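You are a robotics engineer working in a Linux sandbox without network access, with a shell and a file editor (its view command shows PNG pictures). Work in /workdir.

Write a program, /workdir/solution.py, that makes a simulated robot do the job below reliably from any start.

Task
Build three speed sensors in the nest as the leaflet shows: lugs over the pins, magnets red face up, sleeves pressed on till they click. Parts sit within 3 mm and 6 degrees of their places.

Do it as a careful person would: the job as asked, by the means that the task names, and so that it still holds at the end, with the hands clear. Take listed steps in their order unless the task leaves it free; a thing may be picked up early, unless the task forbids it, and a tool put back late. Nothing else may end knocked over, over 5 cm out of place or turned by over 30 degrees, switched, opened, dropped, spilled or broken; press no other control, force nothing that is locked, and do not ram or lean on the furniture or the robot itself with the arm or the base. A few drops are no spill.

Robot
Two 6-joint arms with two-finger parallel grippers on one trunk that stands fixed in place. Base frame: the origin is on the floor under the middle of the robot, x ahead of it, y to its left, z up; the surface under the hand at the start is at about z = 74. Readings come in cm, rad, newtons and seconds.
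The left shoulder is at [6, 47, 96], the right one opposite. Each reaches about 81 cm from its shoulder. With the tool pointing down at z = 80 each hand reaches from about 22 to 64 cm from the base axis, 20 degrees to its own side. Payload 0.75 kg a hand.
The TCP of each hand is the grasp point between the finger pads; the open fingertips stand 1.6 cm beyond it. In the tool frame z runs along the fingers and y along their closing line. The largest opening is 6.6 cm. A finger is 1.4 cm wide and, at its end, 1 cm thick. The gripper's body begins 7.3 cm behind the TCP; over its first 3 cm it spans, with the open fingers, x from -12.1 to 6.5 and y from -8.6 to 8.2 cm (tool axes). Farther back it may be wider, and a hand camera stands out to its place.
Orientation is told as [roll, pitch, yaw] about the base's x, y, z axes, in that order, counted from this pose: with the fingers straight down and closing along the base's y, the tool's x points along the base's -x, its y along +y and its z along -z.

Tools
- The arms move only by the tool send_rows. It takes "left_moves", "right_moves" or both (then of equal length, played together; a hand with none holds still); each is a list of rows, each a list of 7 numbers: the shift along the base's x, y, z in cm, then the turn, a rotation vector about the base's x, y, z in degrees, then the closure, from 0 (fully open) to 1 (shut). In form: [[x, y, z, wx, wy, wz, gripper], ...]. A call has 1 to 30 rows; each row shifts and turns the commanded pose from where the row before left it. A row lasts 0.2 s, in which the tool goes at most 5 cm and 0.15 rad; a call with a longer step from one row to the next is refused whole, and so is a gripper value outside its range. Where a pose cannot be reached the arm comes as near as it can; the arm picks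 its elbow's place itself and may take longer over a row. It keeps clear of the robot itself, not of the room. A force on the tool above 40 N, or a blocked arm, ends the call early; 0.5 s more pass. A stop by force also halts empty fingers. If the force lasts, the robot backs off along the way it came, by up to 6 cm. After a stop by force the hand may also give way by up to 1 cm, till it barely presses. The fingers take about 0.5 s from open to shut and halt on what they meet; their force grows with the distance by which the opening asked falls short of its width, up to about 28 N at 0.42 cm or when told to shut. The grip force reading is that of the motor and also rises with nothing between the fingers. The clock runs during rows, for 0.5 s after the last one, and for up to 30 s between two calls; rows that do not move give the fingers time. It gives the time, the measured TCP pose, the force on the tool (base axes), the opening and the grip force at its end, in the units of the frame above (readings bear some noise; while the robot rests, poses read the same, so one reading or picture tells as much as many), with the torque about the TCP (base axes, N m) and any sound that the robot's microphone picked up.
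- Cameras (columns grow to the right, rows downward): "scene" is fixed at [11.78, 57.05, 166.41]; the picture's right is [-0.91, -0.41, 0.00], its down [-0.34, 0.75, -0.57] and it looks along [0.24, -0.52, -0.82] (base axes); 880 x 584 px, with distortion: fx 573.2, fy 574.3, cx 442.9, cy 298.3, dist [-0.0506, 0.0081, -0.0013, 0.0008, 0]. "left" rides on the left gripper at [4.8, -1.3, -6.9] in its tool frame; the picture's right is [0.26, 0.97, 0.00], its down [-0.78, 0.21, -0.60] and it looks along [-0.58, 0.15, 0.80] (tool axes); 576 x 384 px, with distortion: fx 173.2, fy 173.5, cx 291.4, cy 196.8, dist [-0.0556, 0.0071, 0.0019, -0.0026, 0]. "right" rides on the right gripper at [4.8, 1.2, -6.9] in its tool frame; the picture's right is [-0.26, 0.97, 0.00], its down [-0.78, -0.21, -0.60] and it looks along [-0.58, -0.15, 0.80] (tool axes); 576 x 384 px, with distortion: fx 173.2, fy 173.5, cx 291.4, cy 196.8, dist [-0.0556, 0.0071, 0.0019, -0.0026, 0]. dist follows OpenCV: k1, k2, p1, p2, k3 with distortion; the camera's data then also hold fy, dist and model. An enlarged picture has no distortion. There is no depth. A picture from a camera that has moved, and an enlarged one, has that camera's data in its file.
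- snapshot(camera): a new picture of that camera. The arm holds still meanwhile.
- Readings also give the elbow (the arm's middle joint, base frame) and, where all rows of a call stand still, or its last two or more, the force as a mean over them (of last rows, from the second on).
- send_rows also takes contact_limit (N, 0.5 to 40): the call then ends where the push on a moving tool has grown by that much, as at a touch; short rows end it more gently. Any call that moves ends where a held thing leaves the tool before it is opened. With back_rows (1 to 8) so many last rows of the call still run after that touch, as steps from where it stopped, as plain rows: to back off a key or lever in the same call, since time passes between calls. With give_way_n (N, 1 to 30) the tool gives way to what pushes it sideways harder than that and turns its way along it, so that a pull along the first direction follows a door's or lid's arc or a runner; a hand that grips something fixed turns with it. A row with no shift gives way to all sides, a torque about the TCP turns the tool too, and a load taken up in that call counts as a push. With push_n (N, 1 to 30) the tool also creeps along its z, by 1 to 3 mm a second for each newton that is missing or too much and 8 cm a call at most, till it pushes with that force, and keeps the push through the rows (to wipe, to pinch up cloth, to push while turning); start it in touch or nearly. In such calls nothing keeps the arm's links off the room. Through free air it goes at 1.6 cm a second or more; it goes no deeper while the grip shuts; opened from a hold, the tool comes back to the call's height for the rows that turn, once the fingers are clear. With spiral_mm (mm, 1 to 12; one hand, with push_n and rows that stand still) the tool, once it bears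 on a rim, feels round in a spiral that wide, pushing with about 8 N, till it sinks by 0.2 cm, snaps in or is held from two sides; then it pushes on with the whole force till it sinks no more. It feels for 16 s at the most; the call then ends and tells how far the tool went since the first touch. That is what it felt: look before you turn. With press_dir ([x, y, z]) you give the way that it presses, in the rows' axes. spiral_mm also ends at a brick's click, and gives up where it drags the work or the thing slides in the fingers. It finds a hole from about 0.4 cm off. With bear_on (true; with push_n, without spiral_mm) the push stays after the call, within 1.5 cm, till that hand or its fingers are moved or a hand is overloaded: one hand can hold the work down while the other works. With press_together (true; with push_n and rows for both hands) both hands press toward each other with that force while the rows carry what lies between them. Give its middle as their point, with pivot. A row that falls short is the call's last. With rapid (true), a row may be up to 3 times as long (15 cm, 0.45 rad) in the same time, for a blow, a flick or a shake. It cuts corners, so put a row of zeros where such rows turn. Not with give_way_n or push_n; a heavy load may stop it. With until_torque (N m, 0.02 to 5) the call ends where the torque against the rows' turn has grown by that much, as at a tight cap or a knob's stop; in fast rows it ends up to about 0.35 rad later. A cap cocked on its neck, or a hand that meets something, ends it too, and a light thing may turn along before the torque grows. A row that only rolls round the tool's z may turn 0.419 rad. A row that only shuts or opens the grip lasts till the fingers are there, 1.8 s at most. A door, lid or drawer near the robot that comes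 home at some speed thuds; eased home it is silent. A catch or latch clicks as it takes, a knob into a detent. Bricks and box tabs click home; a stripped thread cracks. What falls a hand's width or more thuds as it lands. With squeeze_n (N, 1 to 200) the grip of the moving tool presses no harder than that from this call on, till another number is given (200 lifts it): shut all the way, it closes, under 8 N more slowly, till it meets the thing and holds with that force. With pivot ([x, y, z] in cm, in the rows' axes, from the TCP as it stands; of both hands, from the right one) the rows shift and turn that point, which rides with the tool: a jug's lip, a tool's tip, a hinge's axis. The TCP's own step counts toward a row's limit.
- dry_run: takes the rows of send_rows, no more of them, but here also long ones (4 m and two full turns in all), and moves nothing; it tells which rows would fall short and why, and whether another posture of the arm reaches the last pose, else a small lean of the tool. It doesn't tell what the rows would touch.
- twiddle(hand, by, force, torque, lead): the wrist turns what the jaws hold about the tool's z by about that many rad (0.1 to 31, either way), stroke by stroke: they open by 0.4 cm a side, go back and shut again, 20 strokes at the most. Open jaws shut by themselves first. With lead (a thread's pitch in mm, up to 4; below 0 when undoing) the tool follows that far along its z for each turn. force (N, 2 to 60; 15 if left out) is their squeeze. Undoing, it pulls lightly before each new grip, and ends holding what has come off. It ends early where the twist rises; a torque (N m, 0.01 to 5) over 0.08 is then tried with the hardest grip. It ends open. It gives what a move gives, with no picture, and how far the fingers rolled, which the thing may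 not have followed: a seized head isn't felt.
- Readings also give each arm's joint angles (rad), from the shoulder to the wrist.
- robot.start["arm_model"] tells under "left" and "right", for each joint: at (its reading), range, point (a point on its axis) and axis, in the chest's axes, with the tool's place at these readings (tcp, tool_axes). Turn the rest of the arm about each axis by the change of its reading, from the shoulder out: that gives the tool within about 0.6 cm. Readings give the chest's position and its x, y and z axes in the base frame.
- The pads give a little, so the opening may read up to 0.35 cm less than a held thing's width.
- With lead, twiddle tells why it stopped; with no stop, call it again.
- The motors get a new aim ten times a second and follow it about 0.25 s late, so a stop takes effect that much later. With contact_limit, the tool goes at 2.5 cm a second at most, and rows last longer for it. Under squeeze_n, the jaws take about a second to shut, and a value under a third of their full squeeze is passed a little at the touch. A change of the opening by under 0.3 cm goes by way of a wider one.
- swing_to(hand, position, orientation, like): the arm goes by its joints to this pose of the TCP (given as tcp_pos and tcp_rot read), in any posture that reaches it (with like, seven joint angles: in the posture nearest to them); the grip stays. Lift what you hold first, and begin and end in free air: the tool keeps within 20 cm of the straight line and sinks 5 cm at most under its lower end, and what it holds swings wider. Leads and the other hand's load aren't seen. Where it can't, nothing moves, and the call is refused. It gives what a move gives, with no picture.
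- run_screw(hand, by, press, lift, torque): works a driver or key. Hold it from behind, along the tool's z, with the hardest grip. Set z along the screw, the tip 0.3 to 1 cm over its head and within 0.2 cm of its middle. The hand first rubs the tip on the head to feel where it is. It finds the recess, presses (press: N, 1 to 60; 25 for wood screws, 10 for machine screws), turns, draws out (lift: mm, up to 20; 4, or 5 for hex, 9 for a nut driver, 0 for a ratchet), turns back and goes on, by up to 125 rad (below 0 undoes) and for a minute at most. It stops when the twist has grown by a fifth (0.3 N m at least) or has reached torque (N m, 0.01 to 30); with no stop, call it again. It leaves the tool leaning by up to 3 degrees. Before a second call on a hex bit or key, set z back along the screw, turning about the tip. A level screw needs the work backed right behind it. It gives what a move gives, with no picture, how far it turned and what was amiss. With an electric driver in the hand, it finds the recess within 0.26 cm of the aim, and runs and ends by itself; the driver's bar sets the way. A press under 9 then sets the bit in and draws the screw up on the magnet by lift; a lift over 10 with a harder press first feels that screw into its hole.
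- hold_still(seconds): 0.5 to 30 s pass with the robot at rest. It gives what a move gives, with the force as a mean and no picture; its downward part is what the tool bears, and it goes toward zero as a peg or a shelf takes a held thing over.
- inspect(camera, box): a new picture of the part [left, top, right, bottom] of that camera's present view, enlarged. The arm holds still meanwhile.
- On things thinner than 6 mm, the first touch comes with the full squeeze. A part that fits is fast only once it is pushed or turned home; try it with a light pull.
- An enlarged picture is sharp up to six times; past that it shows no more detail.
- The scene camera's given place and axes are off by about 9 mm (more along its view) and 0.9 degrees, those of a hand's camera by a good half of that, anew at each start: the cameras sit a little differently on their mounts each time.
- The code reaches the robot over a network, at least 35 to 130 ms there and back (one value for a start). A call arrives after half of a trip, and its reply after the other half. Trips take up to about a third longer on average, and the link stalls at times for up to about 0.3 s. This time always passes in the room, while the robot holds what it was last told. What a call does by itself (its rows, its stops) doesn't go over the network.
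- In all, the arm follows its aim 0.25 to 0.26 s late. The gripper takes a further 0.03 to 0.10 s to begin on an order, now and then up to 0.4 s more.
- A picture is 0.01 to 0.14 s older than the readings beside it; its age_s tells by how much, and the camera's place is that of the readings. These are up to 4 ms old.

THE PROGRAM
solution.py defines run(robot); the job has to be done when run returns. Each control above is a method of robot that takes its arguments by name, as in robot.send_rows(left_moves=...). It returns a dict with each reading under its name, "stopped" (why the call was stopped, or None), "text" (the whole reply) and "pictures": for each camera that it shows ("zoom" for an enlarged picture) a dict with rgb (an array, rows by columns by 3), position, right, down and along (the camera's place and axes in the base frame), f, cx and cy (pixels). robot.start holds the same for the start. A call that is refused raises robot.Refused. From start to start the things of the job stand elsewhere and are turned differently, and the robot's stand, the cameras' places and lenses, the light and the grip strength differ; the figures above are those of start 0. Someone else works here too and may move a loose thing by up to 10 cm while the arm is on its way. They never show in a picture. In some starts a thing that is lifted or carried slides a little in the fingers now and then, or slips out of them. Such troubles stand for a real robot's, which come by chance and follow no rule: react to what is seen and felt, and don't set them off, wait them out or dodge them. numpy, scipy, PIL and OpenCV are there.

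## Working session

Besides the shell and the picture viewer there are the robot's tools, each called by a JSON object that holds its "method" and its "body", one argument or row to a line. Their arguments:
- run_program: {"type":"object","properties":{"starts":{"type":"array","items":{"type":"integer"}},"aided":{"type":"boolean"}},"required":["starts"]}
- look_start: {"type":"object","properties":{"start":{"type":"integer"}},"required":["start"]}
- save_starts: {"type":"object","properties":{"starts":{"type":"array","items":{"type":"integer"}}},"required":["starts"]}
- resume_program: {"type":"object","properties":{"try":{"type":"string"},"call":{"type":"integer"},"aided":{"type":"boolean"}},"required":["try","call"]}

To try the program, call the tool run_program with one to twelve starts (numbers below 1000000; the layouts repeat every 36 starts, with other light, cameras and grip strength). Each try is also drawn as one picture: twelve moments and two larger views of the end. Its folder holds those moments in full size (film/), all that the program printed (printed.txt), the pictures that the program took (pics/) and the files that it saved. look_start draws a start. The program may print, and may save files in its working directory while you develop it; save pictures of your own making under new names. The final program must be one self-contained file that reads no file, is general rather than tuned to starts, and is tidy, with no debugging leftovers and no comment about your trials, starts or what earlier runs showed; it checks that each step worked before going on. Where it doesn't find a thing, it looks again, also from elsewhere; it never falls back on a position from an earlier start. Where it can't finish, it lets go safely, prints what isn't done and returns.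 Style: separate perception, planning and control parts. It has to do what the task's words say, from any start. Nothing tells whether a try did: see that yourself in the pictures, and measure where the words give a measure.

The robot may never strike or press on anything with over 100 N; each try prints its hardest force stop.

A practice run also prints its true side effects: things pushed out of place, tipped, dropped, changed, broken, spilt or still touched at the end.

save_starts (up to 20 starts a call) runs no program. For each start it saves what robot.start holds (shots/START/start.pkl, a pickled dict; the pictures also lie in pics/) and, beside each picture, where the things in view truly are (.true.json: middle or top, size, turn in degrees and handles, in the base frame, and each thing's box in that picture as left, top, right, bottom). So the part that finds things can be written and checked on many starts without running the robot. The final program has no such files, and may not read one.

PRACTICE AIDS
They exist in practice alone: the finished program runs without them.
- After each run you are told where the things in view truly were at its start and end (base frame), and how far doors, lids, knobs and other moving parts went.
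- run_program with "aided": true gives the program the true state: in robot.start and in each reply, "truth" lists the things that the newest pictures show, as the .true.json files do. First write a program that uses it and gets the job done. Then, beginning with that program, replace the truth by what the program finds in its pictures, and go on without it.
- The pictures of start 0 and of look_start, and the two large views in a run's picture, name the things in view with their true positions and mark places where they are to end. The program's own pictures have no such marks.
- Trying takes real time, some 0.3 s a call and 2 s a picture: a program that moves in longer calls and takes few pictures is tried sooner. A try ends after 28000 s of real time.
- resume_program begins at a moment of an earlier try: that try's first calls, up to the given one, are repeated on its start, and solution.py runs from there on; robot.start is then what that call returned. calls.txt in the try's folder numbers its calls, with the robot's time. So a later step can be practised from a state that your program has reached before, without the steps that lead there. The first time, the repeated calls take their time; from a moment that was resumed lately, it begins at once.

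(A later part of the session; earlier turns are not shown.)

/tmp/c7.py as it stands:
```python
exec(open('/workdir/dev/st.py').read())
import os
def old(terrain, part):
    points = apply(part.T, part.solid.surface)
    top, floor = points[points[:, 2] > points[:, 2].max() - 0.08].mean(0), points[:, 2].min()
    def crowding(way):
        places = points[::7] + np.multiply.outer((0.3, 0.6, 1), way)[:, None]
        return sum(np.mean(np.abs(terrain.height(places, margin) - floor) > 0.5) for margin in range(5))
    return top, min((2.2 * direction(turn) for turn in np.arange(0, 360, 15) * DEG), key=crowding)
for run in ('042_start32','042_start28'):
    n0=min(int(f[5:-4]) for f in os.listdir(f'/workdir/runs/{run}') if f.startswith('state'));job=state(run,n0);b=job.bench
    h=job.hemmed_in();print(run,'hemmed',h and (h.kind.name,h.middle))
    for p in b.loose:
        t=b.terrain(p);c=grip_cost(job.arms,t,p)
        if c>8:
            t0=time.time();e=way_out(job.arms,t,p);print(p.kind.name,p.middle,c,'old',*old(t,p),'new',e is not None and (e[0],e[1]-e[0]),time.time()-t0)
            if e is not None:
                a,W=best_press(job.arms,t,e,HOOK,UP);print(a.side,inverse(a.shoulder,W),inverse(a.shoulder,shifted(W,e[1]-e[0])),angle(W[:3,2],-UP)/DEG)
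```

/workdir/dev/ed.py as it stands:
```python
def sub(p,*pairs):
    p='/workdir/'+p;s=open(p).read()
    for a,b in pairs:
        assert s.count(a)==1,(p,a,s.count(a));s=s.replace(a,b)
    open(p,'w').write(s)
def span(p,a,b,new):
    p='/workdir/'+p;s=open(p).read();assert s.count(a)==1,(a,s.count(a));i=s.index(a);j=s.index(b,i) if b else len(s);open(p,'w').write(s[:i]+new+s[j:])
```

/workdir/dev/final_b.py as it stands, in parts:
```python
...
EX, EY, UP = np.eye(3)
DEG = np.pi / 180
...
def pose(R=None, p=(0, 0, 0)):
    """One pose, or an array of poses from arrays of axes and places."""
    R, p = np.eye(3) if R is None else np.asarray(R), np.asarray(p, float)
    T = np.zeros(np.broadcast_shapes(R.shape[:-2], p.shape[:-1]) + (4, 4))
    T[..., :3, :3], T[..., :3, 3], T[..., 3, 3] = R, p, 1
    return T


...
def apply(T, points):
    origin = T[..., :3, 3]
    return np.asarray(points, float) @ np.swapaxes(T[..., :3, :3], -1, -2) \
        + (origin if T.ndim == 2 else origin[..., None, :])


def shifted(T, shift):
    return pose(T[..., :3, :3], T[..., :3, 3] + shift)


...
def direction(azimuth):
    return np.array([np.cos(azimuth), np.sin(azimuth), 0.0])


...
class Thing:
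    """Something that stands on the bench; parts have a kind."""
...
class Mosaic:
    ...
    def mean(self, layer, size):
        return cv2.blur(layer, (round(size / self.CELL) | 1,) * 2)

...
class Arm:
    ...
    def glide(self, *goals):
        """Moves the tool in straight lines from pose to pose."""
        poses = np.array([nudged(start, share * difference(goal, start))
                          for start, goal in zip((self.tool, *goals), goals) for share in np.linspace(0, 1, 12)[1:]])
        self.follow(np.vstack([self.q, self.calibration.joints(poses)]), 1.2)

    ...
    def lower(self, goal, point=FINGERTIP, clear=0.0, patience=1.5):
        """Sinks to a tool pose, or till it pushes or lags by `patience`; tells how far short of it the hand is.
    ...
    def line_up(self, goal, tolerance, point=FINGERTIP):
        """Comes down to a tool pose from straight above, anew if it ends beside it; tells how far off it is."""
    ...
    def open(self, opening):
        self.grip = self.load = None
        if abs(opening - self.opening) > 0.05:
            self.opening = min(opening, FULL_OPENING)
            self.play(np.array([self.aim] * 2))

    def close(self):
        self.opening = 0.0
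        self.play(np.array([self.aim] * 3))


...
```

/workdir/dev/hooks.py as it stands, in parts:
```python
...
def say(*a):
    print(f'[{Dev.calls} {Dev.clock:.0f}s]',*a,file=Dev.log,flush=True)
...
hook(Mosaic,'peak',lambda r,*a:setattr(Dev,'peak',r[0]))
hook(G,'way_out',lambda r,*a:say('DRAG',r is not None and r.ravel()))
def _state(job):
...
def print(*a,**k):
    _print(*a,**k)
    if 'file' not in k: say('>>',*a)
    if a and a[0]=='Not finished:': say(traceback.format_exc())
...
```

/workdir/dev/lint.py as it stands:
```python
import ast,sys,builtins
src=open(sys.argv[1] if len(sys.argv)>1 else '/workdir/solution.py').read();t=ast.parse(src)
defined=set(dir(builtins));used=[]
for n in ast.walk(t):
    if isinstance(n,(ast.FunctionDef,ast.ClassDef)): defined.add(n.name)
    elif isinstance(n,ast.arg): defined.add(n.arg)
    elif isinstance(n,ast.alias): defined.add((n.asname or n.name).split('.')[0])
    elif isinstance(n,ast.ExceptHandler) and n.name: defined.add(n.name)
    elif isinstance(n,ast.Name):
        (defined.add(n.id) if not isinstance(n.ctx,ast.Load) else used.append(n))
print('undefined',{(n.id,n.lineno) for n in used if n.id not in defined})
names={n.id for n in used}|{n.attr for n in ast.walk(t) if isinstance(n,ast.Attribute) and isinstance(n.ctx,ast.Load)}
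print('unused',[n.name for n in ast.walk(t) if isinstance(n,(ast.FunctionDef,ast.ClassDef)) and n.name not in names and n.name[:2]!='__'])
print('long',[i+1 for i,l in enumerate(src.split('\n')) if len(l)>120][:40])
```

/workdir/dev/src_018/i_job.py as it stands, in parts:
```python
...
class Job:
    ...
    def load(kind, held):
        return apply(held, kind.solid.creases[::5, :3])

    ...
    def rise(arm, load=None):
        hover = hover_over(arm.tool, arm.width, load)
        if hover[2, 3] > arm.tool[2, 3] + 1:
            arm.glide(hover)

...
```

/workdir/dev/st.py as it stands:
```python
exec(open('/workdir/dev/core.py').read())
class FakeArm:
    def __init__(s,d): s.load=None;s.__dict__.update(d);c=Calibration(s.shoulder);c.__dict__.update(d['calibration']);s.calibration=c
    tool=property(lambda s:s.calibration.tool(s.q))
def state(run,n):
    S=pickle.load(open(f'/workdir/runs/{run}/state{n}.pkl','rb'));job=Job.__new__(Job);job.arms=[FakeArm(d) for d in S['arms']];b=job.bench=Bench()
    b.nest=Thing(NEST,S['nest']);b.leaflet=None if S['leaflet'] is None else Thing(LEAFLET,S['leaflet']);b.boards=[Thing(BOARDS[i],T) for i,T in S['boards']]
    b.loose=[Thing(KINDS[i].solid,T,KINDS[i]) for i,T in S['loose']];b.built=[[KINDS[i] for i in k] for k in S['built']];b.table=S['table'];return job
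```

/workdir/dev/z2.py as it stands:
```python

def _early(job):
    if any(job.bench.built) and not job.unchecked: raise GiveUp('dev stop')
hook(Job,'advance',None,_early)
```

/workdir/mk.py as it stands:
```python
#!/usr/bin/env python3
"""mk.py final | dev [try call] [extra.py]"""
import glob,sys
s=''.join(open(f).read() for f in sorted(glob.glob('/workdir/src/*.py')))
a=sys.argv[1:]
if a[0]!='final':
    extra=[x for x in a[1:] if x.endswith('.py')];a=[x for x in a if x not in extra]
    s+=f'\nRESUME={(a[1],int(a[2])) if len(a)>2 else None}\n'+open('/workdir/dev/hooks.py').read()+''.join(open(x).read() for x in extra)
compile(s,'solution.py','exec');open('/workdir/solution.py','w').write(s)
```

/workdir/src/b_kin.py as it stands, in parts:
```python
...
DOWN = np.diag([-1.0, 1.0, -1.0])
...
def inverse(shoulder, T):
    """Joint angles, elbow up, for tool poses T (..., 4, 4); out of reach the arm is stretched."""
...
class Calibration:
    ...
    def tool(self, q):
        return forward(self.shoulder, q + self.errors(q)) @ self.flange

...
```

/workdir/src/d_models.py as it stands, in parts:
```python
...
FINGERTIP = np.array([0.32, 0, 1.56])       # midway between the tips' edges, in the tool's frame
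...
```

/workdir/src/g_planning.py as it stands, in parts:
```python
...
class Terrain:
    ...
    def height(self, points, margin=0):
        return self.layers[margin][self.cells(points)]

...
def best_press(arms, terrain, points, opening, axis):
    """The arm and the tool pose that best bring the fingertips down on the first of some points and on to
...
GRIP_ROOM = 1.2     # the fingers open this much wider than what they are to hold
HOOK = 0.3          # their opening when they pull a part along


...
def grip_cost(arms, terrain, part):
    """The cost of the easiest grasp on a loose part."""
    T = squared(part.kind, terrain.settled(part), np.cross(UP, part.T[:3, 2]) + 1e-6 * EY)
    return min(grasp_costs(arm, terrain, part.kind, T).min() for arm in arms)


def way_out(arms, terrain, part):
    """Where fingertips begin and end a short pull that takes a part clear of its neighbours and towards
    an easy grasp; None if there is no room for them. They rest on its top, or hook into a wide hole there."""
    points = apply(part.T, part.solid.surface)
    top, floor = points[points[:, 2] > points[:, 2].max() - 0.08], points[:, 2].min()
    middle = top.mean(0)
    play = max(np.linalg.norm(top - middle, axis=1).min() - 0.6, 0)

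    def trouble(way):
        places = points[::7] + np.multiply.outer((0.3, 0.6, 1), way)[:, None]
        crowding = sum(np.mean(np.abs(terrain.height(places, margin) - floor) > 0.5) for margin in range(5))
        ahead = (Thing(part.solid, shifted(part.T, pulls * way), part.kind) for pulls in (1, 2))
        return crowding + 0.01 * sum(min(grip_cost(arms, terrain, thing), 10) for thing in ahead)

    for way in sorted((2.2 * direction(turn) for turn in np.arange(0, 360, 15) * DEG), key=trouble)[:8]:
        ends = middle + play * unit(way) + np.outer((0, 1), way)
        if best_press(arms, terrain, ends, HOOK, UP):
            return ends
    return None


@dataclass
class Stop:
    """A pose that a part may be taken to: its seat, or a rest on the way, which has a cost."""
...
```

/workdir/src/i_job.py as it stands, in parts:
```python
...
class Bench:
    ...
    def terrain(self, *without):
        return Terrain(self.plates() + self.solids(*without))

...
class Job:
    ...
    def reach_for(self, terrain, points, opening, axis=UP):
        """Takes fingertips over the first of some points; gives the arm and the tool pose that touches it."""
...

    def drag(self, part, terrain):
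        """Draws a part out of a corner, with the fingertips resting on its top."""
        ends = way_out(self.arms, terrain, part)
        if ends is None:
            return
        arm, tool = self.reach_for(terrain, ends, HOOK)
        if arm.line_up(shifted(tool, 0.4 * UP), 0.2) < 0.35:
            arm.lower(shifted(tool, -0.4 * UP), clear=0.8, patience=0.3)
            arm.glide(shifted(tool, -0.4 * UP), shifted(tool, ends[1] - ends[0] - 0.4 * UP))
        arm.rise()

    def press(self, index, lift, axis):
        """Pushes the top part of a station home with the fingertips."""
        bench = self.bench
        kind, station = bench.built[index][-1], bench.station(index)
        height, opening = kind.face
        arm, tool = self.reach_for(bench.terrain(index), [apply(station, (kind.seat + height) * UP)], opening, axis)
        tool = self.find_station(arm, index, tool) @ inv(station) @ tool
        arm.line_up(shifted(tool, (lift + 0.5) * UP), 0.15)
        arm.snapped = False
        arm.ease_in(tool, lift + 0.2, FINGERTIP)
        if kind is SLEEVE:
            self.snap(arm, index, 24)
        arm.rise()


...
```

```bash
cd /workdir; export OMP_NUM_THREADS=1; cat > /tmp/c9.py <<'E'
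exec(open('/workdir/dev/st.py').read())
job=state('042_start32',178);a=job.arms[1]
V,F,S=pickle.load(open(f'/workdir/runs/{sys.argv[1]}/log.pkl','rb'))
for n,kw,r in S:
    if int(sys.argv[2])<=n<=int(sys.argv[3]) and 'right_moves' in kw:
        R=Rotation.from_euler('xyz',r['right_tcp_rot']).as_matrix()@DOWN;q=inverse(a.shoulder,pose(R,r['right_tcp_pos']));T=a.calibration.tool(q)
        print(n,len(kw['right_moves']),apply(T,FINGERTIP+0.5*EX).round(2),'cam',apply(T,[5.5,1.2,-6.4]).round(2),'q',q.round(3),r['right_wrist_force'],r['right_moment'],r['right_width'])
E
python3 /tmp/c9.py 045_start32 185 194; python3 /tmp/c9.py 045_start32 234 240;python3 /tmp/c9.py 045_start32 281 287; python3 /tmp/c9.py 045_start32 337 342; ls runs/045_start32/film; grep -n "^19[0-3] \|^23[7-9] \|^28[4-7] " runs/045_start32/calls.txt
```

```text
185 2 [60.95 -0.36 75.71] cam [53.84 -5.78 78.34] q [ 0.664  1.151  0.781  0.192  0.486 -0.169] [-0.5, 0.3, 4.0] [-0.16, 0.14, 0.05] 0.26
186 2 [60.96 -0.38 75.57] cam [53.86 -5.82 78.13] q [ 0.663  1.151  0.791  0.204  0.471 -0.184] [5.2, 3.5, 3.5] [-0.22, 0.33, 0.06] 0.26
187 2 [60.97 -0.36 75.29] cam [53.85 -5.82 77.8 ] q [ 0.663  1.154  0.797  0.21   0.456 -0.191] [-2.1, -0.4, 5.0] [-0.22, 0.3, 0.1] 0.26
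188 2 [60.98 -0.4  74.97] cam [53.84 -5.87 77.38] q [ 0.663  1.154  0.814  0.221  0.428 -0.201] [3.9, 3.0, 4.0] [-0.26, 0.28, 0.09] 0.26
189 2 [60.93 -0.4  74.71] cam [53.8  -5.88 77.11] q [ 0.663  1.158  0.817  0.227  0.421 -0.21 ] [0.4, 0.4, 4.6] [-0.22, 0.27, 0.08] 0.26
190 2 [60.93 -0.4  74.67] cam [53.8  -5.88 77.07] q [ 0.663  1.158  0.816  0.228  0.421 -0.21 ] [-5.4, -3.0, 7.4] [-0.27, 0.28, 0.09] 0.23
191 2 [60.95 -0.39 74.63] cam [53.81 -5.86 77.03] q [ 0.663  1.16   0.815  0.225  0.419 -0.205] [-14.7, -10.6, 10.1] [-0.32, 0.26, 0.08] 0.23
192 6 [60.6  -2.46 74.8 ] cam [53.42 -7.92 77.12] q [ 0.638  1.081  0.979  0.343  0.335 -0.334] [16.6, 11.0, -8.4] [-0.2, 0.25, 0.14] 0.26
193 10 [60.78 -2.48 83.11] cam [53.61 -7.98 85.37] q [ 0.635  0.927  0.994  0.26   0.463 -0.252] [-0.8, 1.0, -7.5] [0.22, -0.28, -0.09] 0.26
194 10 [ 53.71 -14.1   93.69] cam [ 48.97 -19.51  99.61] q [ 0.535  0.609  1.055  0.19   1.193 -0.457] [13.5, 7.5, -2.1] [0.14, -0.36, -0.13] 0.26
234 2 [61.18 -0.96 75.18] cam [54.   -6.41 77.52] q [ 0.655  1.135  0.849  0.235  0.405 -0.224] [4.3, 2.9, 3.5] [-0.24, 0.27, 0.09] 0.29
235 2 [61.12 -1.   74.84] cam [53.95 -6.45 77.22] q [ 0.655  1.141  0.847  0.237  0.405 -0.225] [-0.5, -0.2, 3.9] [-0.28, 0.31, 0.07] 0.29
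236 2 [61.09 -1.01 74.65] cam [53.93 -6.46 77.03] q [ 0.655  1.144  0.849  0.237  0.401 -0.226] [-13.5, -9.0, 6.9] [-0.2, 0.23, 0.04] 0.29
237 2 [61.14 -0.98 74.62] cam [53.97 -6.43 76.98] q [ 0.655  1.146  0.845  0.238  0.4   -0.227] [-15.3, -11.5, 10.2] [-0.21, 0.3, 0.05] 0.29
238 2 [61.22 -0.93 74.62] cam [54.05 -6.4  76.95] q [ 0.654  1.15   0.84   0.242  0.399 -0.231] [-17.0, -12.3, 10.6] [-0.27, 0.32, 0.05] 0.29
239 6 [61.38 -3.28 74.74] cam [54.2  -8.74 77.05] q [ 0.618  1.087  0.969  0.374  0.343 -0.379] [18.2, 12.4, -8.4] [-0.22, 0.33, 0.14] 0.29
240 10 [61.48 -3.36 83.07] cam [54.27 -8.81 85.32] q [ 0.617  0.927  0.995  0.279  0.463 -0.277] [-0.8, -0.6, -6.0] [0.22, -0.31, -0.14] 0.29
281 2 [61.33 -1.67 75.24] cam [54.24 -7.13 77.81] q [ 0.641  1.131  0.842  0.258  0.445 -0.25 ] [-8.9, -6.5, 4.7] [-0.14, 0.14, 0.06] 0.2
282 2 [61.48 -1.68 75.01] cam [54.32 -7.12 77.44] q [ 0.641  1.133  0.855  0.265  0.413 -0.255] [5.7, 3.7, 3.0] [-0.28, 0.3, 0.11] 0.2
283 2 [61.5  -1.65 74.96] cam [54.32 -7.08 77.34] q [ 0.641  1.133  0.859  0.268  0.404 -0.256] [4.2, 3.1, 4.4] [-0.25, 0.32, 0.11] 0.2
284 2 [61.46 -1.66 74.67] cam [54.29 -7.1  77.06] q [ 0.641  1.138  0.859  0.276  0.401 -0.264] [1.5, 1.7, 4.5] [-0.25, 0.29, 0.09] 0.2
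285 2 [61.47 -1.66 74.65] cam [54.29 -7.09 77.03] q [ 0.641  1.139  0.859  0.271  0.399 -0.259] [-7.0, -3.5, 5.7] [-0.21, 0.2, 0.04] 0.2
286 6 [61.34 -3.84 74.55] cam [54.17 -9.3  76.89] q [ 0.612  1.077  0.995  0.397  0.331 -0.412] [17.6, 12.4, -9.0] [-0.2, 0.33, 0.15] 0.2
287 10 [61.72 -3.9  83.26] cam [54.53 -9.36 85.57] q [ 0.607  0.922  0.994  0.283  0.478 -0.293] [0.5, -0.2, -6.5] [0.19, -0.28, -0.09] 0.2
337 2 [61.72 -2.45 75.32] cam [54.73 -7.76 78.43] q [ 0.63   1.157  0.755  0.201  0.564 -0.205] [-1.1, -0.9, 4.3] [-0.19, 0.27, 0.09] 0.3
338 2 [61.67 -2.49 74.75] cam [54.68 -7.79 77.87] q [ 0.631  1.167  0.755  0.201  0.557 -0.204] [-18.1, -11.6, 5.8] [-0.21, 0.19, 0.06] 0.3
339 2 [61.77 -2.45 74.69] cam [54.75 -7.75 77.76] q [ 0.631  1.169  0.754  0.202  0.549 -0.204] [-3.6, -3.2, 4.1] [-0.27, 0.35, 0.1] 0.3
340 2 [61.82 -2.33 74.7 ] cam [54.79 -7.64 77.69] q [ 0.631  1.17   0.757  0.207  0.536 -0.207] [4.0, 2.6, 3.3] [-0.27, 0.32, 0.08] 0.3
341 6 [61.23 -4.71 74.69] cam [54.19 -9.97 77.76] q [ 0.605  1.08   0.94   0.273  0.459 -0.289] [19.0, 13.6, -6.9] [-0.24, 0.28, 0.07] 0.3
342 10 [61.42 -4.82 83.18] cam [ 54.36 -10.08  86.21] q [ 0.602  0.931  0.94   0.214  0.601 -0.227] [-1.7, -0.9, -6.2] [0.2, -0.27, -0.1] 0.3
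00_0s.png
01_28s.png
02_69s.png
03_100s.png
04_145s.png
05_212s.png
06_269s.png
07_378s.png
08_466s.png
09_585s.png
10_804s.png
11_857s.png
190:190 428.1 s send_rows
191:191 429.1 s send_rows
192:192 430.8 s send_rows
193:193 433.4 s send_rows
237:237 515.8 s send_rows
238:238 516.7 s send_rows
239:239 518.5 s send_rows
284:284 615.8 s send_rows
285:285 616.7 s send_rows
286:286 618.5 s send_rows
287:287 621.1 s send_rows
```

```bash
cd /workdir; export OMP_NUM_THREADS=1; cat > /tmp/e3.py <<'E'
exec(open('/workdir/dev/ed.py').read())
span('src/g_planning.py','def way_out(','@dataclass\nclass Stop','''def way_out(arms, terrain, part):
    """A short pull that takes a part clear of its neighbours and towards an easy grasp: where the fingertips
    begin and end it, and their opening. They nip the rim of an upright round part, or else rest on its top."""
    points = apply(part.T, part.solid.surface)
    top, floor = points[points[:, 2] > points[:, 2].max() - 0.08].mean(0), points[:, 2].min()

    def trouble(way):
        places = points[::7] + np.multiply.outer((0.3, 0.6, 1), way)[:, None]
        crowding = sum(np.mean(np.abs(terrain.height(places, margin) - floor) > 0.5) for margin in range(5))
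        ahead = (Thing(part.solid, shifted(part.T, pulls * way), part.kind) for pulls in (1, 2))
        return crowding + 0.01 * sum(min(grip_cost(arms, terrain, thing), 10) for thing in ahead)

    ways = sorted((2.2 * direction(turn) for turn in np.arange(0, 360, 15) * DEG), key=trouble)[:8]
    nip = [part.kind.holds[0][1] + GRIP_ROOM] if part.kind.round and abs(part.T[2, 2]) > 0.95 else []
    for opening, way in itertools.product(nip + [NEARLY_SHUT], ways):
        if best_press(arms, terrain, (top, top + way), opening, UP):
            return top, top + way, opening
    return None


''')
sub('src/g_planning.py',("HOOK = 0.3          # their opening when they pull a part along\n","NEARLY_SHUT = 0.3\n"))
span('src/i_job.py','    def drag(','    def press(','''    def drag(self, part, terrain):
        """Draws a part along the table, out of a corner or into reach, if there is a way."""
        pull = way_out(self.arms, terrain, part)
        if pull is None:
            return
        start, end, opening = pull
        arm, tool = self.reach_for(terrain, (start, end), opening)
        if arm.line_up(shifted(tool, 0.4 * UP), 0.2) < 0.35:
            low = shifted(tool, -0.45 * UP)
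            arm.lower(low, clear=0.8, patience=0.3)
            if opening > NEARLY_SHUT:
                arm.close()
            arm.glide(low, shifted(low, end - start))
            arm.open(opening)
        arm.rise()

''')
sub('dev/hooks.py',("say('DRAG',r is not None and r.ravel())","say('DRAG',*(r or ()))"))
E
python3 /tmp/e3.py; sed -i 's/e\[1\]-e\[0\]),time/e[1]-e[0],e[2]),time/; s/best_press(job.arms,t,e,HOOK,UP)/best_press(job.arms,t,e[:2],e[2],UP)/' /tmp/c7.py; python3 /tmp/c7.py; ./mk.py dev 042_start32 178 dev/z2.py
```

```text
042_start32 hemmed ('ring', array([61.089, -0.016, 74.43 ]))
ring [61.089 -0.016 74.43 ] inf old [61.089 -0.016 74.83 ] [0.569 2.125 0.   ] new (array([61.089, -0.016, 74.83 ]), array([-0.569, -2.125,  0.   ]), 3.91) 0.29392433166503906
right [ 0.686  1.177  0.78   0.178  0.407 -0.234] [ 0.663  1.093  0.957  0.276  0.322 -0.349] 45.00000000011461
042_start28 hemmed None
head [56.428  9.803 76.044] inf old [55.468  9.639 78.678] [-0.  -2.2  0. ] new (array([55.468,  9.639, 78.678]), array([-1.556,  1.556,  0.   ]), 0.3) 0.4754481315612793
left [-0.661  0.908  1.02   0.062  0.868 -0.17 ] [-0.656  0.825  1.185  0.064  0.787 -0.17 ] 20.000000000314866
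```

{"method": "resume_program", "body": {
  "try": "042_start32",
  "call": 178
}}

```text
start 32: the program ran to its end; ended at 578 s after 125 calls; force stops 0; side effects: none; picture: runs/046_start32/film.png
truly, at the start (base frame, cm): sensor head middle [66.5, 28.3, 77.2], turned 21.0 degrees; seal ring middle [61.1, -0.5, 74.4], turned 29.0 degrees; ring magnet middle [40.0, 27.3, 74.8], turned 88.0 degrees; copper coil middle [49.2, -15.4, 75.4], turned -172.0 degrees; sensor head middle [40.2, -0.4, 77.2], turned -106.0 degrees; seal ring middle [36.6, -18.4, 74.4], turned 123.0 degrees; ring magnet middle [37.0, 16.9, 74.4], turned -118.0 degrees; copper coil middle [56.1, -16.6, 74.8], turned -130.0 degrees; sensor head middle [41.1, 42.6, 77.2], turned -75.0 degrees; seal ring middle [48.5, -44.3, 74.4], turned -49.0 degrees; ring magnet middle [42.8, 10.7, 74.4], turned 109.0 degrees; copper coil middle [59.3, -21.5, 74.8], turned 68.0 degrees; sensor sleeve middle [50.6, -32.8, 76.6], turned -128.0 degrees; sensor sleeve middle [36.2, -37.4, 75.8], turned -95.0 degrees; sensor sleeve middle [61.0, -16.2, 75.8], turned -47.0 degrees; coil kit board middle [49.5, -30.5, 74.6], turned -90.0 degrees
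truly, at the end (base frame, cm): sensor head middle [66.5, 28.3, 77.2], turned 21.0 degrees; seal ring middle [39.0, -7.3, 74.4], turned -46.0 degrees; ring magnet middle [40.0, 27.3, 74.8], turned 88.0 degrees; copper coil middle [49.2, -15.4, 75.4], turned -172.0 degrees; sensor head middle [50.4, -10.5, 78.2], turned -91.0 degrees; seal ring middle [36.6, -18.4, 74.4], turned 123.0 degrees; ring magnet middle [37.0, 16.9, 74.4], turned -118.0 degrees; copper coil middle [56.1, -16.6, 74.8], turned -130.0 degrees; sensor head middle [41.1, 42.6, 77.2], turned -75.0 degrees; seal ring middle [48.5, -44.3, 74.4], turned -49.0 degrees; ring magnet middle [42.8, 10.7, 74.4], turned 109.0 degrees; copper coil middle [59.3, -21.5, 74.8], turned 68.0 degrees; sensor sleeve middle [50.6, -32.8, 76.6], turned -128.0 degrees; sensor sleeve middle [36.2, -37.4, 75.8], turned -95.0 degrees; sensor sleeve middle [61.0, -16.2, 75.8], turned -47.0 degrees; coil kit board middle [49.5, -30.5, 74.6], turned -90.0 degrees
Setback: there was no grip on a ring
Not finished: dev stop
Sensor 1 lacks its ring, magnet, coil, sleeve.
Sensor 2 lacks its head, ring, magnet, coil, sleeve.
Sensor 3 lacks its head, ring, magnet, coil, sleeve.
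```

```bash
cd /workdir; ./lg 046_start32 178 400 "recheck\|STATE\|identify nothing" 220 | head -50
```

```text
178 DRAG [61.09 -0.02 74.83] [60.52 -2.14 74.83] 3.91
178 MOVE ring [61.09 -0.02 74.43] tilt 0.0 yaw -0 to 1 stops 170
178 grasp left cost inf d 2.71 lean -0 az 0 q [-0.71 1.91 0.2 -3.14 2.11 -2.43]
178 DRAG [61.09 -0.02 74.83] [60.52 -2.14 74.83] 3.91
186 lined: left -0.12 rt [-1.1 0.3] turn [-0.7 0.9 -0.1] Fz 2.7 [-0.7 -1.2] [0. 0.1] [0.7 -0.6] [-0.9 0.3]
189 lowered: left -0.07 rt [-2.6 0.4] turn [-1. 1.3 -0.1] Fz 4.4 z75.46 z75.11 z75.13
190 closed 2.54 23.1
193 >> Setback: there was no grip on a ring
202 #0 identify ring e0.85 c1.00 n392 [60.75 -1.94 74.44] tilt 0.1 yaw -0
202 MOVE ring [60.75 -1.94 74.44] tilt 0.0 yaw 0 to 1 stops 170
202 grasp right cost 17.0 d 2.71 lean 38 az 45 q [0.67 1.18 0.73 0.13 0.58 -0.2]
204 #1 confirm ring e0.81 c1.00 n194 moved [-0.04 0.01 -0.03] [0.16 0.06 -0.]
204 grasp right cost 16.7 d 2.71 lean 38 az 45 q [0.67 1.18 0.73 0.13 0.58 -0.2]
208 #3 confirm ring e0.78 c1.00 n388 moved [-0.02 -0. 0.02] [0.1 0.13 -0.]
216 lined: left -0.12 rt [-0.1 0.3] turn [0.1 -0.3 0.1] Fz 4.7 [-2.9 0.1] [0.3 0.1] [1.4 -0.7] [0.7 0.6] [2.2 0.7] [-0.3 0.6] [-0.3 -0.]
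217 closed 2.52 23.2
219 #4 held ring e0.69 c0.95 n149 moved [-0.01 0.18 0.11] [0.34 -0.09 0.]
219 stop ('[39. -7. 74.] tilt 0.0 yaw -75', False)
221 intruder None pic 8 worth 0.0
222 #5 held ring e0.70 c1.00 n148 moved [-0.01 0.01 -0.01] [0.06 0.02 -0.]
227 lined: left 0.05 rt [0.9 0.2] turn [-0.3 0.2 -0.1] Fz 3.8 [-1.8 0.7] [-1.5 -0.3] [-0.3 0.6] [1.2 0.6]
230 lowered: left 0.51 rt [0.4 -0.1] turn [-0.1 -0.5 0.3] Fz 13.6 [0.9 0.2] z74.26 z74.26
233 MOVE head [40.12 -0.09 77.29] tilt 0.0 yaw -15 to 0 stops 1
233 grasp right cost 0.3 d 1.88 lean 8 az 30 q [0.95 0.95 0.97 -0.06 1.11 0.45]
235 #6 confirm head e0.92 c0.99 n210 moved [0.01 -0.01 -0.02] [0.08 -0.09 -0.15]
235 grasp right cost 0.3 d 1.88 lean 8 az 29 q [0.95 0.95 0.97 -0.06 1.11 0.46]
239 #7 confirm head e0.93 c0.99 n416 moved [0.02 0.01 0.02] [0.11 -0.08 0.03]
245 lined: left -0.15 rt [-0.4 -0.] turn [-0.2 -0. -0.] Fz 3.6 [-0.4 0.1] [0.5 -0.] [-0.7 -0.2] [-0.6 -0.8] [-0.1 -1.]
246 closed 1.78 23.6
248 #8 held head e0.89 c0.95 n175 moved [-0.02 -0.02 0.06] [0.26 -0.12 0.26]
248 stop ('[51.38 -10.06 76.5] tilt 0.0 yaw 0', True)
250 #9 find_station nest e0.84 c1.00 n129 moved [-0.02 -0.01 -0.04] [-0.08 0.08 0.08]
251 #10 held head e0.88 c0.95 n179 moved [-0. -0.01 -0.67] [1.99 -2.52 -0.25]
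256 lined: left -0.34 rt [-1.8 0.2] turn [-0.3 0.2 0.3] Fz 2.4 [-3.5 -1.] [-2.1 1.3] [-0.3 1.3] [-0.4 0.8]
267 lined: left -0.02 rt [-0.3 0.2] turn [0.8 -0.8 -0.1] Fz 2.7 [2.3 -1.9] [2.2 0.1] [0.8 0.] [2.4 0.2] [2.3 -0.1] [1.1 0.2] [-1.1 0.] [-0.9 0.1] [0.1 0.2] [1.8 0.2]
269 lowered: left 1.60 rt [1.1 0.2] turn [1.1 -1.1 -0.1] Fz 3.6 [-0.3 0.2] [0.7 0.3]
270 bear 3 [51.4 -10.03 79.69] [1.5, 1.8, -0.7]
272 #11 held head e0.85 c0.97 n178 moved [-0. 0. 0.] [0.02 -0.04 -0.02]
273 #12 held head e0.86 c0.97 n178 moved [0. -0. -0.] [-0.03 0.06 0.04]
274 stop ('[51.38 -10.06 76.5] tilt 0.0 yaw 0', True)
276 #13 find_station nest e0.84 c1.00 n135 moved [-0.04 -0.02 -0.04] [0.02 0.07 0.08]
277 #14 held head e0.86 c0.94 n179 moved [0. 0. -0.] [0.06 -0.02 0.04]
282 lined: left -0.11 rt [-0.7 0.6] turn [-0.2 0.4 0.3] Fz 2.7 [-2. -0.6] [-2. 0.2] [-1.1 0.4] [-0. 0.4]
284 lowered: left 1.59 rt [0.9 0.3] turn [-0. 0. 0.4] Fz 3.6 [-0.7 0.6] [0. 0.2]
285 bear 3 [51.26 -10.11 79.33] [3.1, 1.9, 2.6]
287 #15 held head e0.87 c1.00 n174 moved [0.03 0.03 -0.36] [3.01 -3.03 -0.6]
289 lowered: left 0.64 rt [-1.8 -0.2] turn [-0.3 0.2 0.2] Fz 3.6 z75.78 z75.55
290 bear 3 [51.27 -10.16 78.51] [9.2, 7.1, 4.3]
292 #16 held head e0.83 c1.00 n175 moved [0.08 0.07 0.11] [-2.59 2.77 1.17]
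293 lowered: left 0.34 rt [-2.4 -0.5] turn [-0.4 0.3 -0.2] Fz 5.7 z75.14
```

```bash
cd /workdir; ./mk.py final; python3 dev/lint.py; diff dev/final_b.py solution.py; awk 'length>120' solution.py; cp solution.py dev/final_c.py; rm -rf dev/src_047; cp -r src dev/src_047; md5sum solution.py
```

```text
undefined set()
unused []
long []
127c127
< JOINT_HIGH = np.array([2.6, 1.17, 2.9, 2.6, 2.12, 2.85])
---
> JOINT_HIGH = np.array([2.6, 1.19, 2.9, 2.6, 2.12, 2.85])
508,509c508,509
<               ((3.5, 6.5), (-2.5, 2.5), (-6.0, -9.0)), ((-12.1, -5.5), (-2.5, 2.5), (-8.5, -13.5)),
<               ((-4, 4), (-4, 4), (-14, -19, -24))]
---
>               ((3.5, 5.6), (-2.5, 2.5), (-6.3,)), ((3.5, 6.6), (-2.5, 2.5), (-7.6, -9.0)),
>               ((-12.1, -5.5), (-2.5, 2.5), (-8.5, -13.5)), ((-4, 4), (-4, 4), (-14, -19, -24))]
1247c1247,1248
<     costs[rows] = (10 if fine else 2.5) * ramp(q[:, 2], 0.97, 0.5) + ramp(q[:, 4], 0.5, 0.22) \
---
>     costs[rows] = (10 if fine else 2.5) * ramp(q[:, 2], 0.97, 0.5) + 5 * ramp(q[:, 1], 1.165, 1.19) \
>         + ramp(q[:, 4], 0.5, 0.22) + 0.1 * np.abs(q[:, 5]) + 0.1 * np.abs(q[:, 3]) \
1249c1250
<         + 0.1 * np.abs(q[:, 5]) + 0.1 * np.abs(q[:, 3]) + 0.5 * np.maximum(tools[rows, 2, 0], 0)
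---
>         + 0.5 * np.maximum(tools[rows, 2, 0], 0)
1262c1263
<     turn, lean = grid(np.arange(24) * 15 * DEG, np.arange(0, 41, 5) * DEG)
---
>     turn, lean = grid(np.arange(24) * 15 * DEG, np.arange(0, 46, 5) * DEG)
1272,1283d1272
< def way_out(terrain, part):
<     """The top of a part, and the short level shift that best takes it clear of its neighbours."""
<     points = apply(part.T, part.solid.surface)
<     top, floor = points[points[:, 2] > points[:, 2].max() - 0.08].mean(0), points[:, 2].min()
< 
<     def crowding(way):
<         places = points[::7] + np.multiply.outer((0.3, 0.6, 1), way)[:, None]
<         return sum(np.mean(np.abs(terrain.height(places, margin) - floor) > 0.5) for margin in range(5))
< 
<     return top, min((2.2 * direction(turn) for turn in np.arange(0, 360, 15) * DEG), key=crowding)
< 
< 
1285a1275
> NEARLY_SHUT = 0.3
1357a1348,1367
> def way_out(arms, terrain, part):
>     """A short pull that takes a part clear of its neighbours and towards an easy grasp: where the fingertips
>     begin and end it, and their opening. They nip the rim of an upright round part, or else rest on its top."""
>     points = apply(part.T, part.solid.surface)
>     top, floor = points[points[:, 2] > points[:, 2].max() - 0.08].mean(0), points[:, 2].min()
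> 
>     def trouble(way):
>         places = points[::7] + np.multiply.outer((0.3, 0.6, 1), way)[:, None]
>         crowding = sum(np.mean(np.abs(terrain.height(places, margin) - floor) > 0.5) for margin in range(5))
>         ahead = (Thing(part.solid, shifted(part.T, pulls * way), part.kind) for pulls in (1, 2))
>         return crowding + 0.01 * sum(min(grip_cost(arms, terrain, thing), 10) for thing in ahead)
> 
>     ways = sorted((2.2 * direction(turn) for turn in np.arange(0, 360, 15) * DEG), key=trouble)[:8]
>     nip = [part.kind.holds[0][1] + GRIP_ROOM] if part.kind.round and abs(part.T[2, 2]) > 0.95 else []
>     for opening, way in itertools.product(nip + [NEARLY_SHUT], ways):
>         if best_press(arms, terrain, (top, top + way), opening, UP):
>             return top, top + way, opening
>     return None
> 
> 
2074c2084
<         """A part that is much easier to grip now than it will be when its turn comes, if there is one."""
---
>         """A part that is much easier to get at now than it will be when its turn comes, if there is one."""
2080c2090
<                 if later > 6 and grip_cost(self.arms, bench.terrain(part), part) < later - 2:
---
>                 if later > 6 and (grip_cost(self.arms, bench.terrain(part), part) < later - 2 or self.stranded(part)):
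2083a2094,2098
>     def stranded(self, part):
>         """Whether a part could not be gripped even with all other loose parts gone, but can be drawn out."""
>         return np.isinf(grip_cost(self.arms, self.bench.terrain(*self.bench.loose), part)) \
>             and way_out(self.arms, self.bench.terrain(part), part) is not None
> 
2269,2271c2284,2289
<         """Draws a part out of a corner, with the fingertips resting on its top."""
<         top, way = way_out(terrain, part)
<         arm, tool = self.reach_for(terrain, (top, top + way), 0.3)
---
>         """Draws a part along the table, out of a corner or into reach, if there is a way."""
>         pull = way_out(self.arms, terrain, part)
>         if pull is None:
>             return
>         start, end, opening = pull
>         arm, tool = self.reach_for(terrain, (start, end), opening)
2273,2274c2291,2296
<             arm.lower(shifted(tool, -0.4 * UP), clear=0.8, patience=0.3)
<             arm.glide(shifted(tool, -0.4 * UP), shifted(tool, way - 0.4 * UP))
---
>             low = shifted(tool, -0.45 * UP)
>             arm.lower(low, clear=0.8, patience=0.3)
>             if opening > NEARLY_SHUT:
>                 arm.close()
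>             arm.glide(low, shifted(low, end - start))
>             arm.open(opening)
3d5afc3a86fee8290599940e151661f7  solution.py
```

{"method": "run_program", "body": {
  "starts": [68,64,67,58,59]
}}

```text
start 68: the program ran to its end; ended at 1495 s after 921 calls; force stops 0; side effects: none; picture: runs/047_start68/film.png
truly, at the start (base frame, cm): sensor head middle [66.5, 28.3, 77.2], turned 21.0 degrees; seal ring middle [61.1, -0.5, 74.4], turned 29.0 degrees; ring magnet middle [40.0, 27.3, 74.8], turned 88.0 degrees; copper coil middle [49.2, -15.4, 75.4], turned -172.0 degrees; sensor head middle [40.2, -0.4, 77.2], turned -106.0 degrees; seal ring middle [36.6, -18.4, 74.4], turned 123.0 degrees; ring magnet middle [37.0, 16.9, 74.4], turned -118.0 degrees; copper coil middle [56.1, -16.6, 74.8], turned -130.0 degrees; sensor head middle [41.1, 42.6, 77.2], turned -75.0 degrees; seal ring middle [48.5, -44.3, 74.4], turned -49.0 degrees; ring magnet middle [42.8, 10.7, 74.4], turned 109.0 degrees; copper coil middle [59.3, -21.5, 74.8], turned 68.0 degrees; sensor sleeve middle [50.6, -32.8, 76.6], turned -128.0 degrees; sensor sleeve middle [36.2, -37.4, 75.8], turned -95.0 degrees; sensor sleeve middle [61.0, -16.2, 75.8], turned -47.0 degrees; coil kit board middle [49.5, -30.5, 74.6], turned -90.0 degrees
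truly, at the end (base frame, cm): sensor head middle [50.4, -3.0, 78.1], turned -90.0 degrees; seal ring middle [51.2, 4.5, 77.7], turned -17.0 degrees; ring magnet middle [51.3, -3.1, 79.1], turned -38.0 degrees; copper coil middle [51.2, -3.1, 80.3], turned -36.0 degrees; sensor head middle [50.5, -10.5, 78.2], turned -91.0 degrees; seal ring middle [51.3, -10.5, 77.7], turned 124.0 degrees; ring magnet middle [51.3, 4.5, 79.1], turned -179.0 degrees; sensor head middle [50.4, 4.5, 78.2], turned -90.0 degrees; seal ring middle [51.2, -3.0, 77.7], turned 42.0 degrees; ring magnet middle [51.3, -10.5, 79.1], turned 139.0 degrees; sensor sleeve middle [51.3, -10.5, 79.9], turned -97.0 degrees; sensor sleeve middle [51.3, 4.5, 79.9], turned 70.0 degrees; sensor sleeve middle [51.3, -3.0, 79.9], turned -46.0 degrees; coil kit board middle [49.5, -30.5, 74.6], turned -90.0 degrees; head kit board middle [48.5, 23.3, 75.2], turned -96.0 degrees
Setback: there was no grip on a ring
Setback: the place for setting down the ring is not free
Sensor 1 is built.
Sensor 2 is built.
Sensor 3 is built.

start 64: the program ran to its end; ended at 1549 s after 872 calls; force stops 0; side effects: none; picture: runs/047_start64/film.png
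truly, at the start (base frame, cm): sensor head middle [33.0, 30.0, 77.2], turned -150.0 degrees; seal ring middle [39.5, -22.6, 75.2], turned -17.0 degrees; ring magnet middle [33.3, 24.7, 74.4], turned 170.0 degrees; copper coil middle [60.3, -30.5, 74.8], turned -107.0 degrees; sensor head middle [65.5, 33.5, 77.2], turned -167.0 degrees; seal ring middle [35.0, 1.4, 74.4], turned 78.0 degrees; ring magnet middle [36.0, 11.6, 74.4], turned 168.0 degrees; copper coil middle [55.4, 16.4, 74.8], turned -42.0 degrees; sensor head middle [56.7, 10.3, 75.9], turned -102.0 degrees; seal ring middle [55.6, -16.4, 74.4], turned -93.0 degrees; ring magnet middle [36.2, 7.8, 74.4], turned -52.0 degrees; copper coil middle [55.9, -9.9, 74.8], turned -34.0 degrees; sensor sleeve middle [33.7, -4.5, 75.8], turned -51.0 degrees; sensor sleeve middle [30.1, 0.5, 75.8], turned -168.0 degrees; sensor sleeve middle [58.1, -23.8, 75.8], turned 23.0 degrees; coil kit board middle [41.2, -21.1, 74.6], turned -98.0 degrees
truly, at the end (base frame, cm): sensor head middle [45.5, 7.0, 78.1], turned -91.0 degrees; seal ring middle [46.3, 7.0, 77.7], turned 104.0 degrees; ring magnet middle [46.2, 14.5, 79.1], turned 168.0 degrees; sensor head middle [45.4, 14.5, 78.2], turned -90.0 degrees; seal ring middle [46.2, 14.6, 77.7], turned 61.0 degrees; ring magnet middle [46.4, 7.0, 79.1], turned 165.0 degrees; copper coil middle [46.2, 14.5, 80.3], turned 70.0 degrees; sensor head middle [45.4, -0.5, 78.2], turned -90.0 degrees; seal ring middle [46.2, -0.5, 77.7], turned -80.0 degrees; ring magnet middle [46.3, -0.5, 79.1], turned -68.0 degrees; sensor sleeve middle [46.3, 7.0, 79.9], turned -36.0 degrees; sensor sleeve middle [46.3, 14.5, 79.9], turned -139.0 degrees; sensor sleeve middle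 [46.3, -0.5, 79.9], turned 37.0 degrees; head kit board middle [44.5, 34.5, 75.2], turned -90.0 degrees; coil kit board middle [41.2, -21.1, 74.6], turned -98.0 degrees
Setback: there was no grip on a head
Setback: there was no grip on a head
Sensor 1 is built.
Sensor 2 is built.
Sensor 3 is built.

start 67: the program ran to its end; ended at 1580 s after 892 calls; force stops 0; side effects: none; picture: runs/047_start67/film.png
truly, at the start (base frame, cm): sensor head middle [62.6, 9.6, 74.9], turned 98.0 degrees; seal ring middle [56.5, -37.9, 74.4], turned 144.0 degrees; ring magnet middle [32.2, 14.8, 74.4], turned -94.0 degrees; copper coil middle [43.8, -30.1, 74.8], turned -4.0 degrees; sensor head middle [40.8, 25.6, 77.2], turned -84.0 degrees; seal ring middle [54.6, -21.2, 74.4], turned -123.0 degrees; ring magnet middle [47.3, 27.7, 74.4], turned -153.0 degrees; copper coil middle [52.2, -42.6, 75.6], turned 12.0 degrees; sensor head middle [35.4, -16.7, 77.2], turned 98.0 degrees; seal ring middle [35.0, -28.1, 74.4], turned 169.0 degrees; ring magnet middle [31.8, -12.2, 74.4], turned -103.0 degrees; copper coil middle [45.0, -57.6, 74.8], turned -8.0 degrees; sensor sleeve middle [37.6, -10.7, 75.8], turned -75.0 degrees; sensor sleeve middle [58.9, -46.3, 75.8], turned 91.0 degrees; sensor sleeve middle [58.9, -14.9, 75.8], turned -167.0 degrees; head kit board middle [48.8, 10.3, 75.2], turned -108.0 degrees
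truly, at the end (base frame, cm): sensor head middle [45.4, -12.9, 78.2], turned -90.0 degrees; seal ring middle [46.2, -12.9, 77.7], turned 175.0 degrees; ring magnet middle [46.3, -12.9, 79.1], turned -79.0 degrees; copper coil middle [46.2, -5.4, 80.3], turned 53.0 degrees; sensor head middle [45.4, -5.4, 78.2], turned -90.0 degrees; seal ring middle [46.2, -5.4, 77.7], turned -101.0 degrees; sensor head middle [45.4, -20.5, 78.2], turned -90.0 degrees; seal ring middle [46.2, -20.4, 77.7], turned 165.0 degrees; ring magnet middle [46.3, -20.4, 79.1], turned -131.0 degrees; sensor sleeve middle [46.3, -12.9, 79.9], turned -75.0 degrees; sensor sleeve middle [46.3, -20.5, 79.9], turned 121.0 degrees; sensor sleeve middle [46.3, -5.4, 79.9], turned -152.0 degrees; coil kit board middle [44.5, -40.5, 74.6], turned -90.0 degrees; feed bar middle [38.5, 79.0, 74.6], turned -90.0 degrees
Setback: there was no grip on a head
Setback: the place for setting down the head is not free
Sensor 1 is built.
Sensor 2 is built.
Sensor 3 is built.

start 58: the program ran to its end; ended at 1289 s after 780 calls; force stops 0; side effects: none; picture: runs/047_start58/film.png
truly, at the start (base frame, cm): sensor head middle [39.7, 44.0, 77.2], turned 98.0 degrees; seal ring middle [27.4, -10.9, 74.4], turned 123.0 degrees; ring magnet middle [52.8, 22.4, 74.4], turned 63.0 degrees; copper coil middle [27.8, 5.6, 74.8], turned 0.0 degrees; sensor head middle [31.8, 44.1, 77.2], turned 141.0 degrees; seal ring middle [26.8, -17.3, 74.4], turned -171.0 degrees; ring magnet middle [54.8, 14.9, 74.4], turned 130.0 degrees; copper coil middle [45.9, -40.9, 74.8], turned -104.0 degrees; sensor head middle [28.6, 12.7, 77.2], turned 26.0 degrees; seal ring middle [27.9, -25.2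, 74.4], turned 108.0 degrees; ring magnet middle [26.9, 18.8, 74.4], turned -155.0 degrees; copper coil middle [36.9, -12.5, 74.8], turned 124.0 degrees; sensor sleeve middle [30.5, -5.4, 75.8], turned 114.0 degrees; sensor sleeve middle [52.2, -2.5, 75.8], turned -6.0 degrees; sensor sleeve middle [38.0, -17.3, 76.6], turned -47.0 degrees; head kit board middle [39.5, 29.5, 75.2], turned -90.0 degrees
truly, at the end (base frame, cm): sensor head middle [40.5, -5.5, 78.2], turned -90.0 degrees; seal ring middle [41.3, 9.5, 77.7], turned -133.0 degrees; ring magnet middle [41.2, 2.1, 79.1], turned 33.0 degrees; sensor head middle [40.4, 2.0, 78.1], turned -90.0 degrees; seal ring middle [41.2, 2.0, 77.7], turned 100.0 degrees; sensor head middle [40.5, 9.5, 78.1], turned -90.0 degrees; seal ring middle [41.2, -5.6, 77.7], turned 122.0 degrees; sensor sleeve middle [41.3, 9.5, 79.9], turned 128.0 degrees; sensor sleeve middle [41.3, 2.0, 79.9], turned 9.0 degrees; sensor sleeve middle [41.3, -5.5, 79.9], turned -48.0 degrees; head kit board middle [39.5, 29.5, 75.2], turned -90.0 degrees; coil kit board middle [39.5, -25.5, 74.6], turned -90.0 degrees
Sensor 1 is built.
Sensor 2 is built.
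Sensor 3 is built.

start 59: the program ran to its end; ended at 1295 s after 810 calls; force stops 0; side effects: none; picture: runs/047_start59/film.png
truly, at the start (base frame, cm): sensor head middle [32.9, 11.5, 77.2], turned 111.0 degrees; seal ring middle [44.2, -29.7, 75.1], turned -155.0 degrees; ring magnet middle [36.5, 5.5, 74.4], turned -140.0 degrees; copper coil middle [50.2, -37.1, 74.8], turned -129.0 degrees; sensor head middle [57.7, 22.2, 77.2], turned 162.0 degrees; seal ring middle [31.7, -27.9, 74.4], turned -179.0 degrees; ring magnet middle [56.8, 7.6, 74.4], turned -14.0 degrees; copper coil middle [59.1, 3.3, 74.8], turned -21.0 degrees; sensor head middle [55.7, 34.8, 77.2], turned -124.0 degrees; seal ring middle [38.5, -11.9, 75.2], turned -73.0 degrees; ring magnet middle [36.6, 37.2, 75.2], turned 123.0 degrees; copper coil middle [36.3, 1.2, 74.8], turned -17.0 degrees; sensor sleeve middle [33.1, -16.0, 75.8], turned 165.0 degrees; sensor sleeve middle [57.4, -23.4, 75.8], turned 18.0 degrees; sensor sleeve middle [55.3, -7.0, 75.8], turned 42.0 degrees; coil kit board middle [44.5, -20.5, 74.6], turned -90.0 degrees
truly, at the end (base frame, cm): sensor head middle [45.5, -0.4, 78.2], turned -90.0 degrees; seal ring middle [46.3, 7.0, 77.7], turned -15.0 degrees; ring magnet middle [46.3, 7.0, 79.1], turned -112.0 degrees; sensor head middle [45.5, 7.0, 78.1], turned -90.0 degrees; seal ring middle [46.4, -0.4, 77.7], turned -73.0 degrees; ring magnet middle [46.3, -0.4, 79.1], turned -26.0 degrees; copper coil middle [46.3, 7.0, 80.3], turned -52.0 degrees; sensor head middle [45.5, 14.5, 78.1], turned -90.0 degrees; seal ring middle [46.3, 14.5, 77.7], turned -88.0 degrees; ring magnet middle [46.3, 14.5, 79.1], turned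 -105.0 degrees; copper coil middle [46.3, 14.5, 80.3], turned -1.0 degrees; sensor sleeve middle [46.3, 14.5, 79.9], turned -104.0 degrees; sensor sleeve middle [46.3, -0.4, 79.9], turned 32.0 degrees; sensor sleeve middle [46.3, 7.0, 79.9], turned 13.0 degrees; head kit board middle [40.3, 35.4, 75.2], turned -85.0 degrees; coil kit board middle [44.5, -20.5, 74.6], turned -90.0 degrees
Setback: a magnet is not where it was seen
Setback: the fingers do not get to the magnet
Sensor 1 is built.
Sensor 2 is built.
Sensor 3 is built.
```

```bash
cd /workdir; export OMP_NUM_THREADS=1; cat dev/hid.py; python3 dev/hid.py 047_start68:51.3:-3.0 047_start64:46.3:7.0 047_start67:46.3:-12.9 047_start58:41.3:2.0 047_start59:46.3:7.0
```

```text
"""hid.py run:x:y ... : each station after its magnet, after its coil, and at the end"""
exec(open('/workdir/dev/core.py').read())
import os
rows=[]
for a in sys.argv[1:]:
    run,x,y=a.split(':');P=sorted(glob.glob(f'/workdir/runs/{run}/pics/*zoom.png'),key=lambda f:int(os.path.basename(f).split('_')[0]));row=[]
    J=[json.load(open(p[:-3]+'json')) for p in P]
    for dy in (-7.5,0,7.5):
        pt=np.array([float(x),float(y)+dy,78.9]);c=[]
        for p,j in zip(P,J):
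            L=apply(inv(campose(j)),pt)
            if L[2]<5: continue
            u=j['f']*L[:2]/L[2]+[j['cx'],j['cy']];s=j['f']/L[2]
            if norm(u-[288,192])/s<3.6 and 36<s<62 and L[2]>11.5:
                im=np.array(Image.open(p).convert('RGB'));m=im[40:344,136:440];sh=colour_shares(m.astype(np.float32),200);c.append((sh['red'].sum()/s/s,sh['copper'].sum()/s/s,m))
        red=[k for k in c if k[0]>1.0 and k[1]<0.5];cop=[k for k in c if k[1]>0.5]
        row+=[cv2.resize(k[-1][2],(142,142),interpolation=cv2.INTER_AREA) if k else np.zeros((142,142,3),np.uint8) for k in (red,cop,c)]
    row=np.hstack(row);cv2.putText(row,run[4:],(3,14),0,.45,(255,0,255),1);rows.append(row)
Image.fromarray(np.vstack(rows)).save('/tmp/m.png')
```

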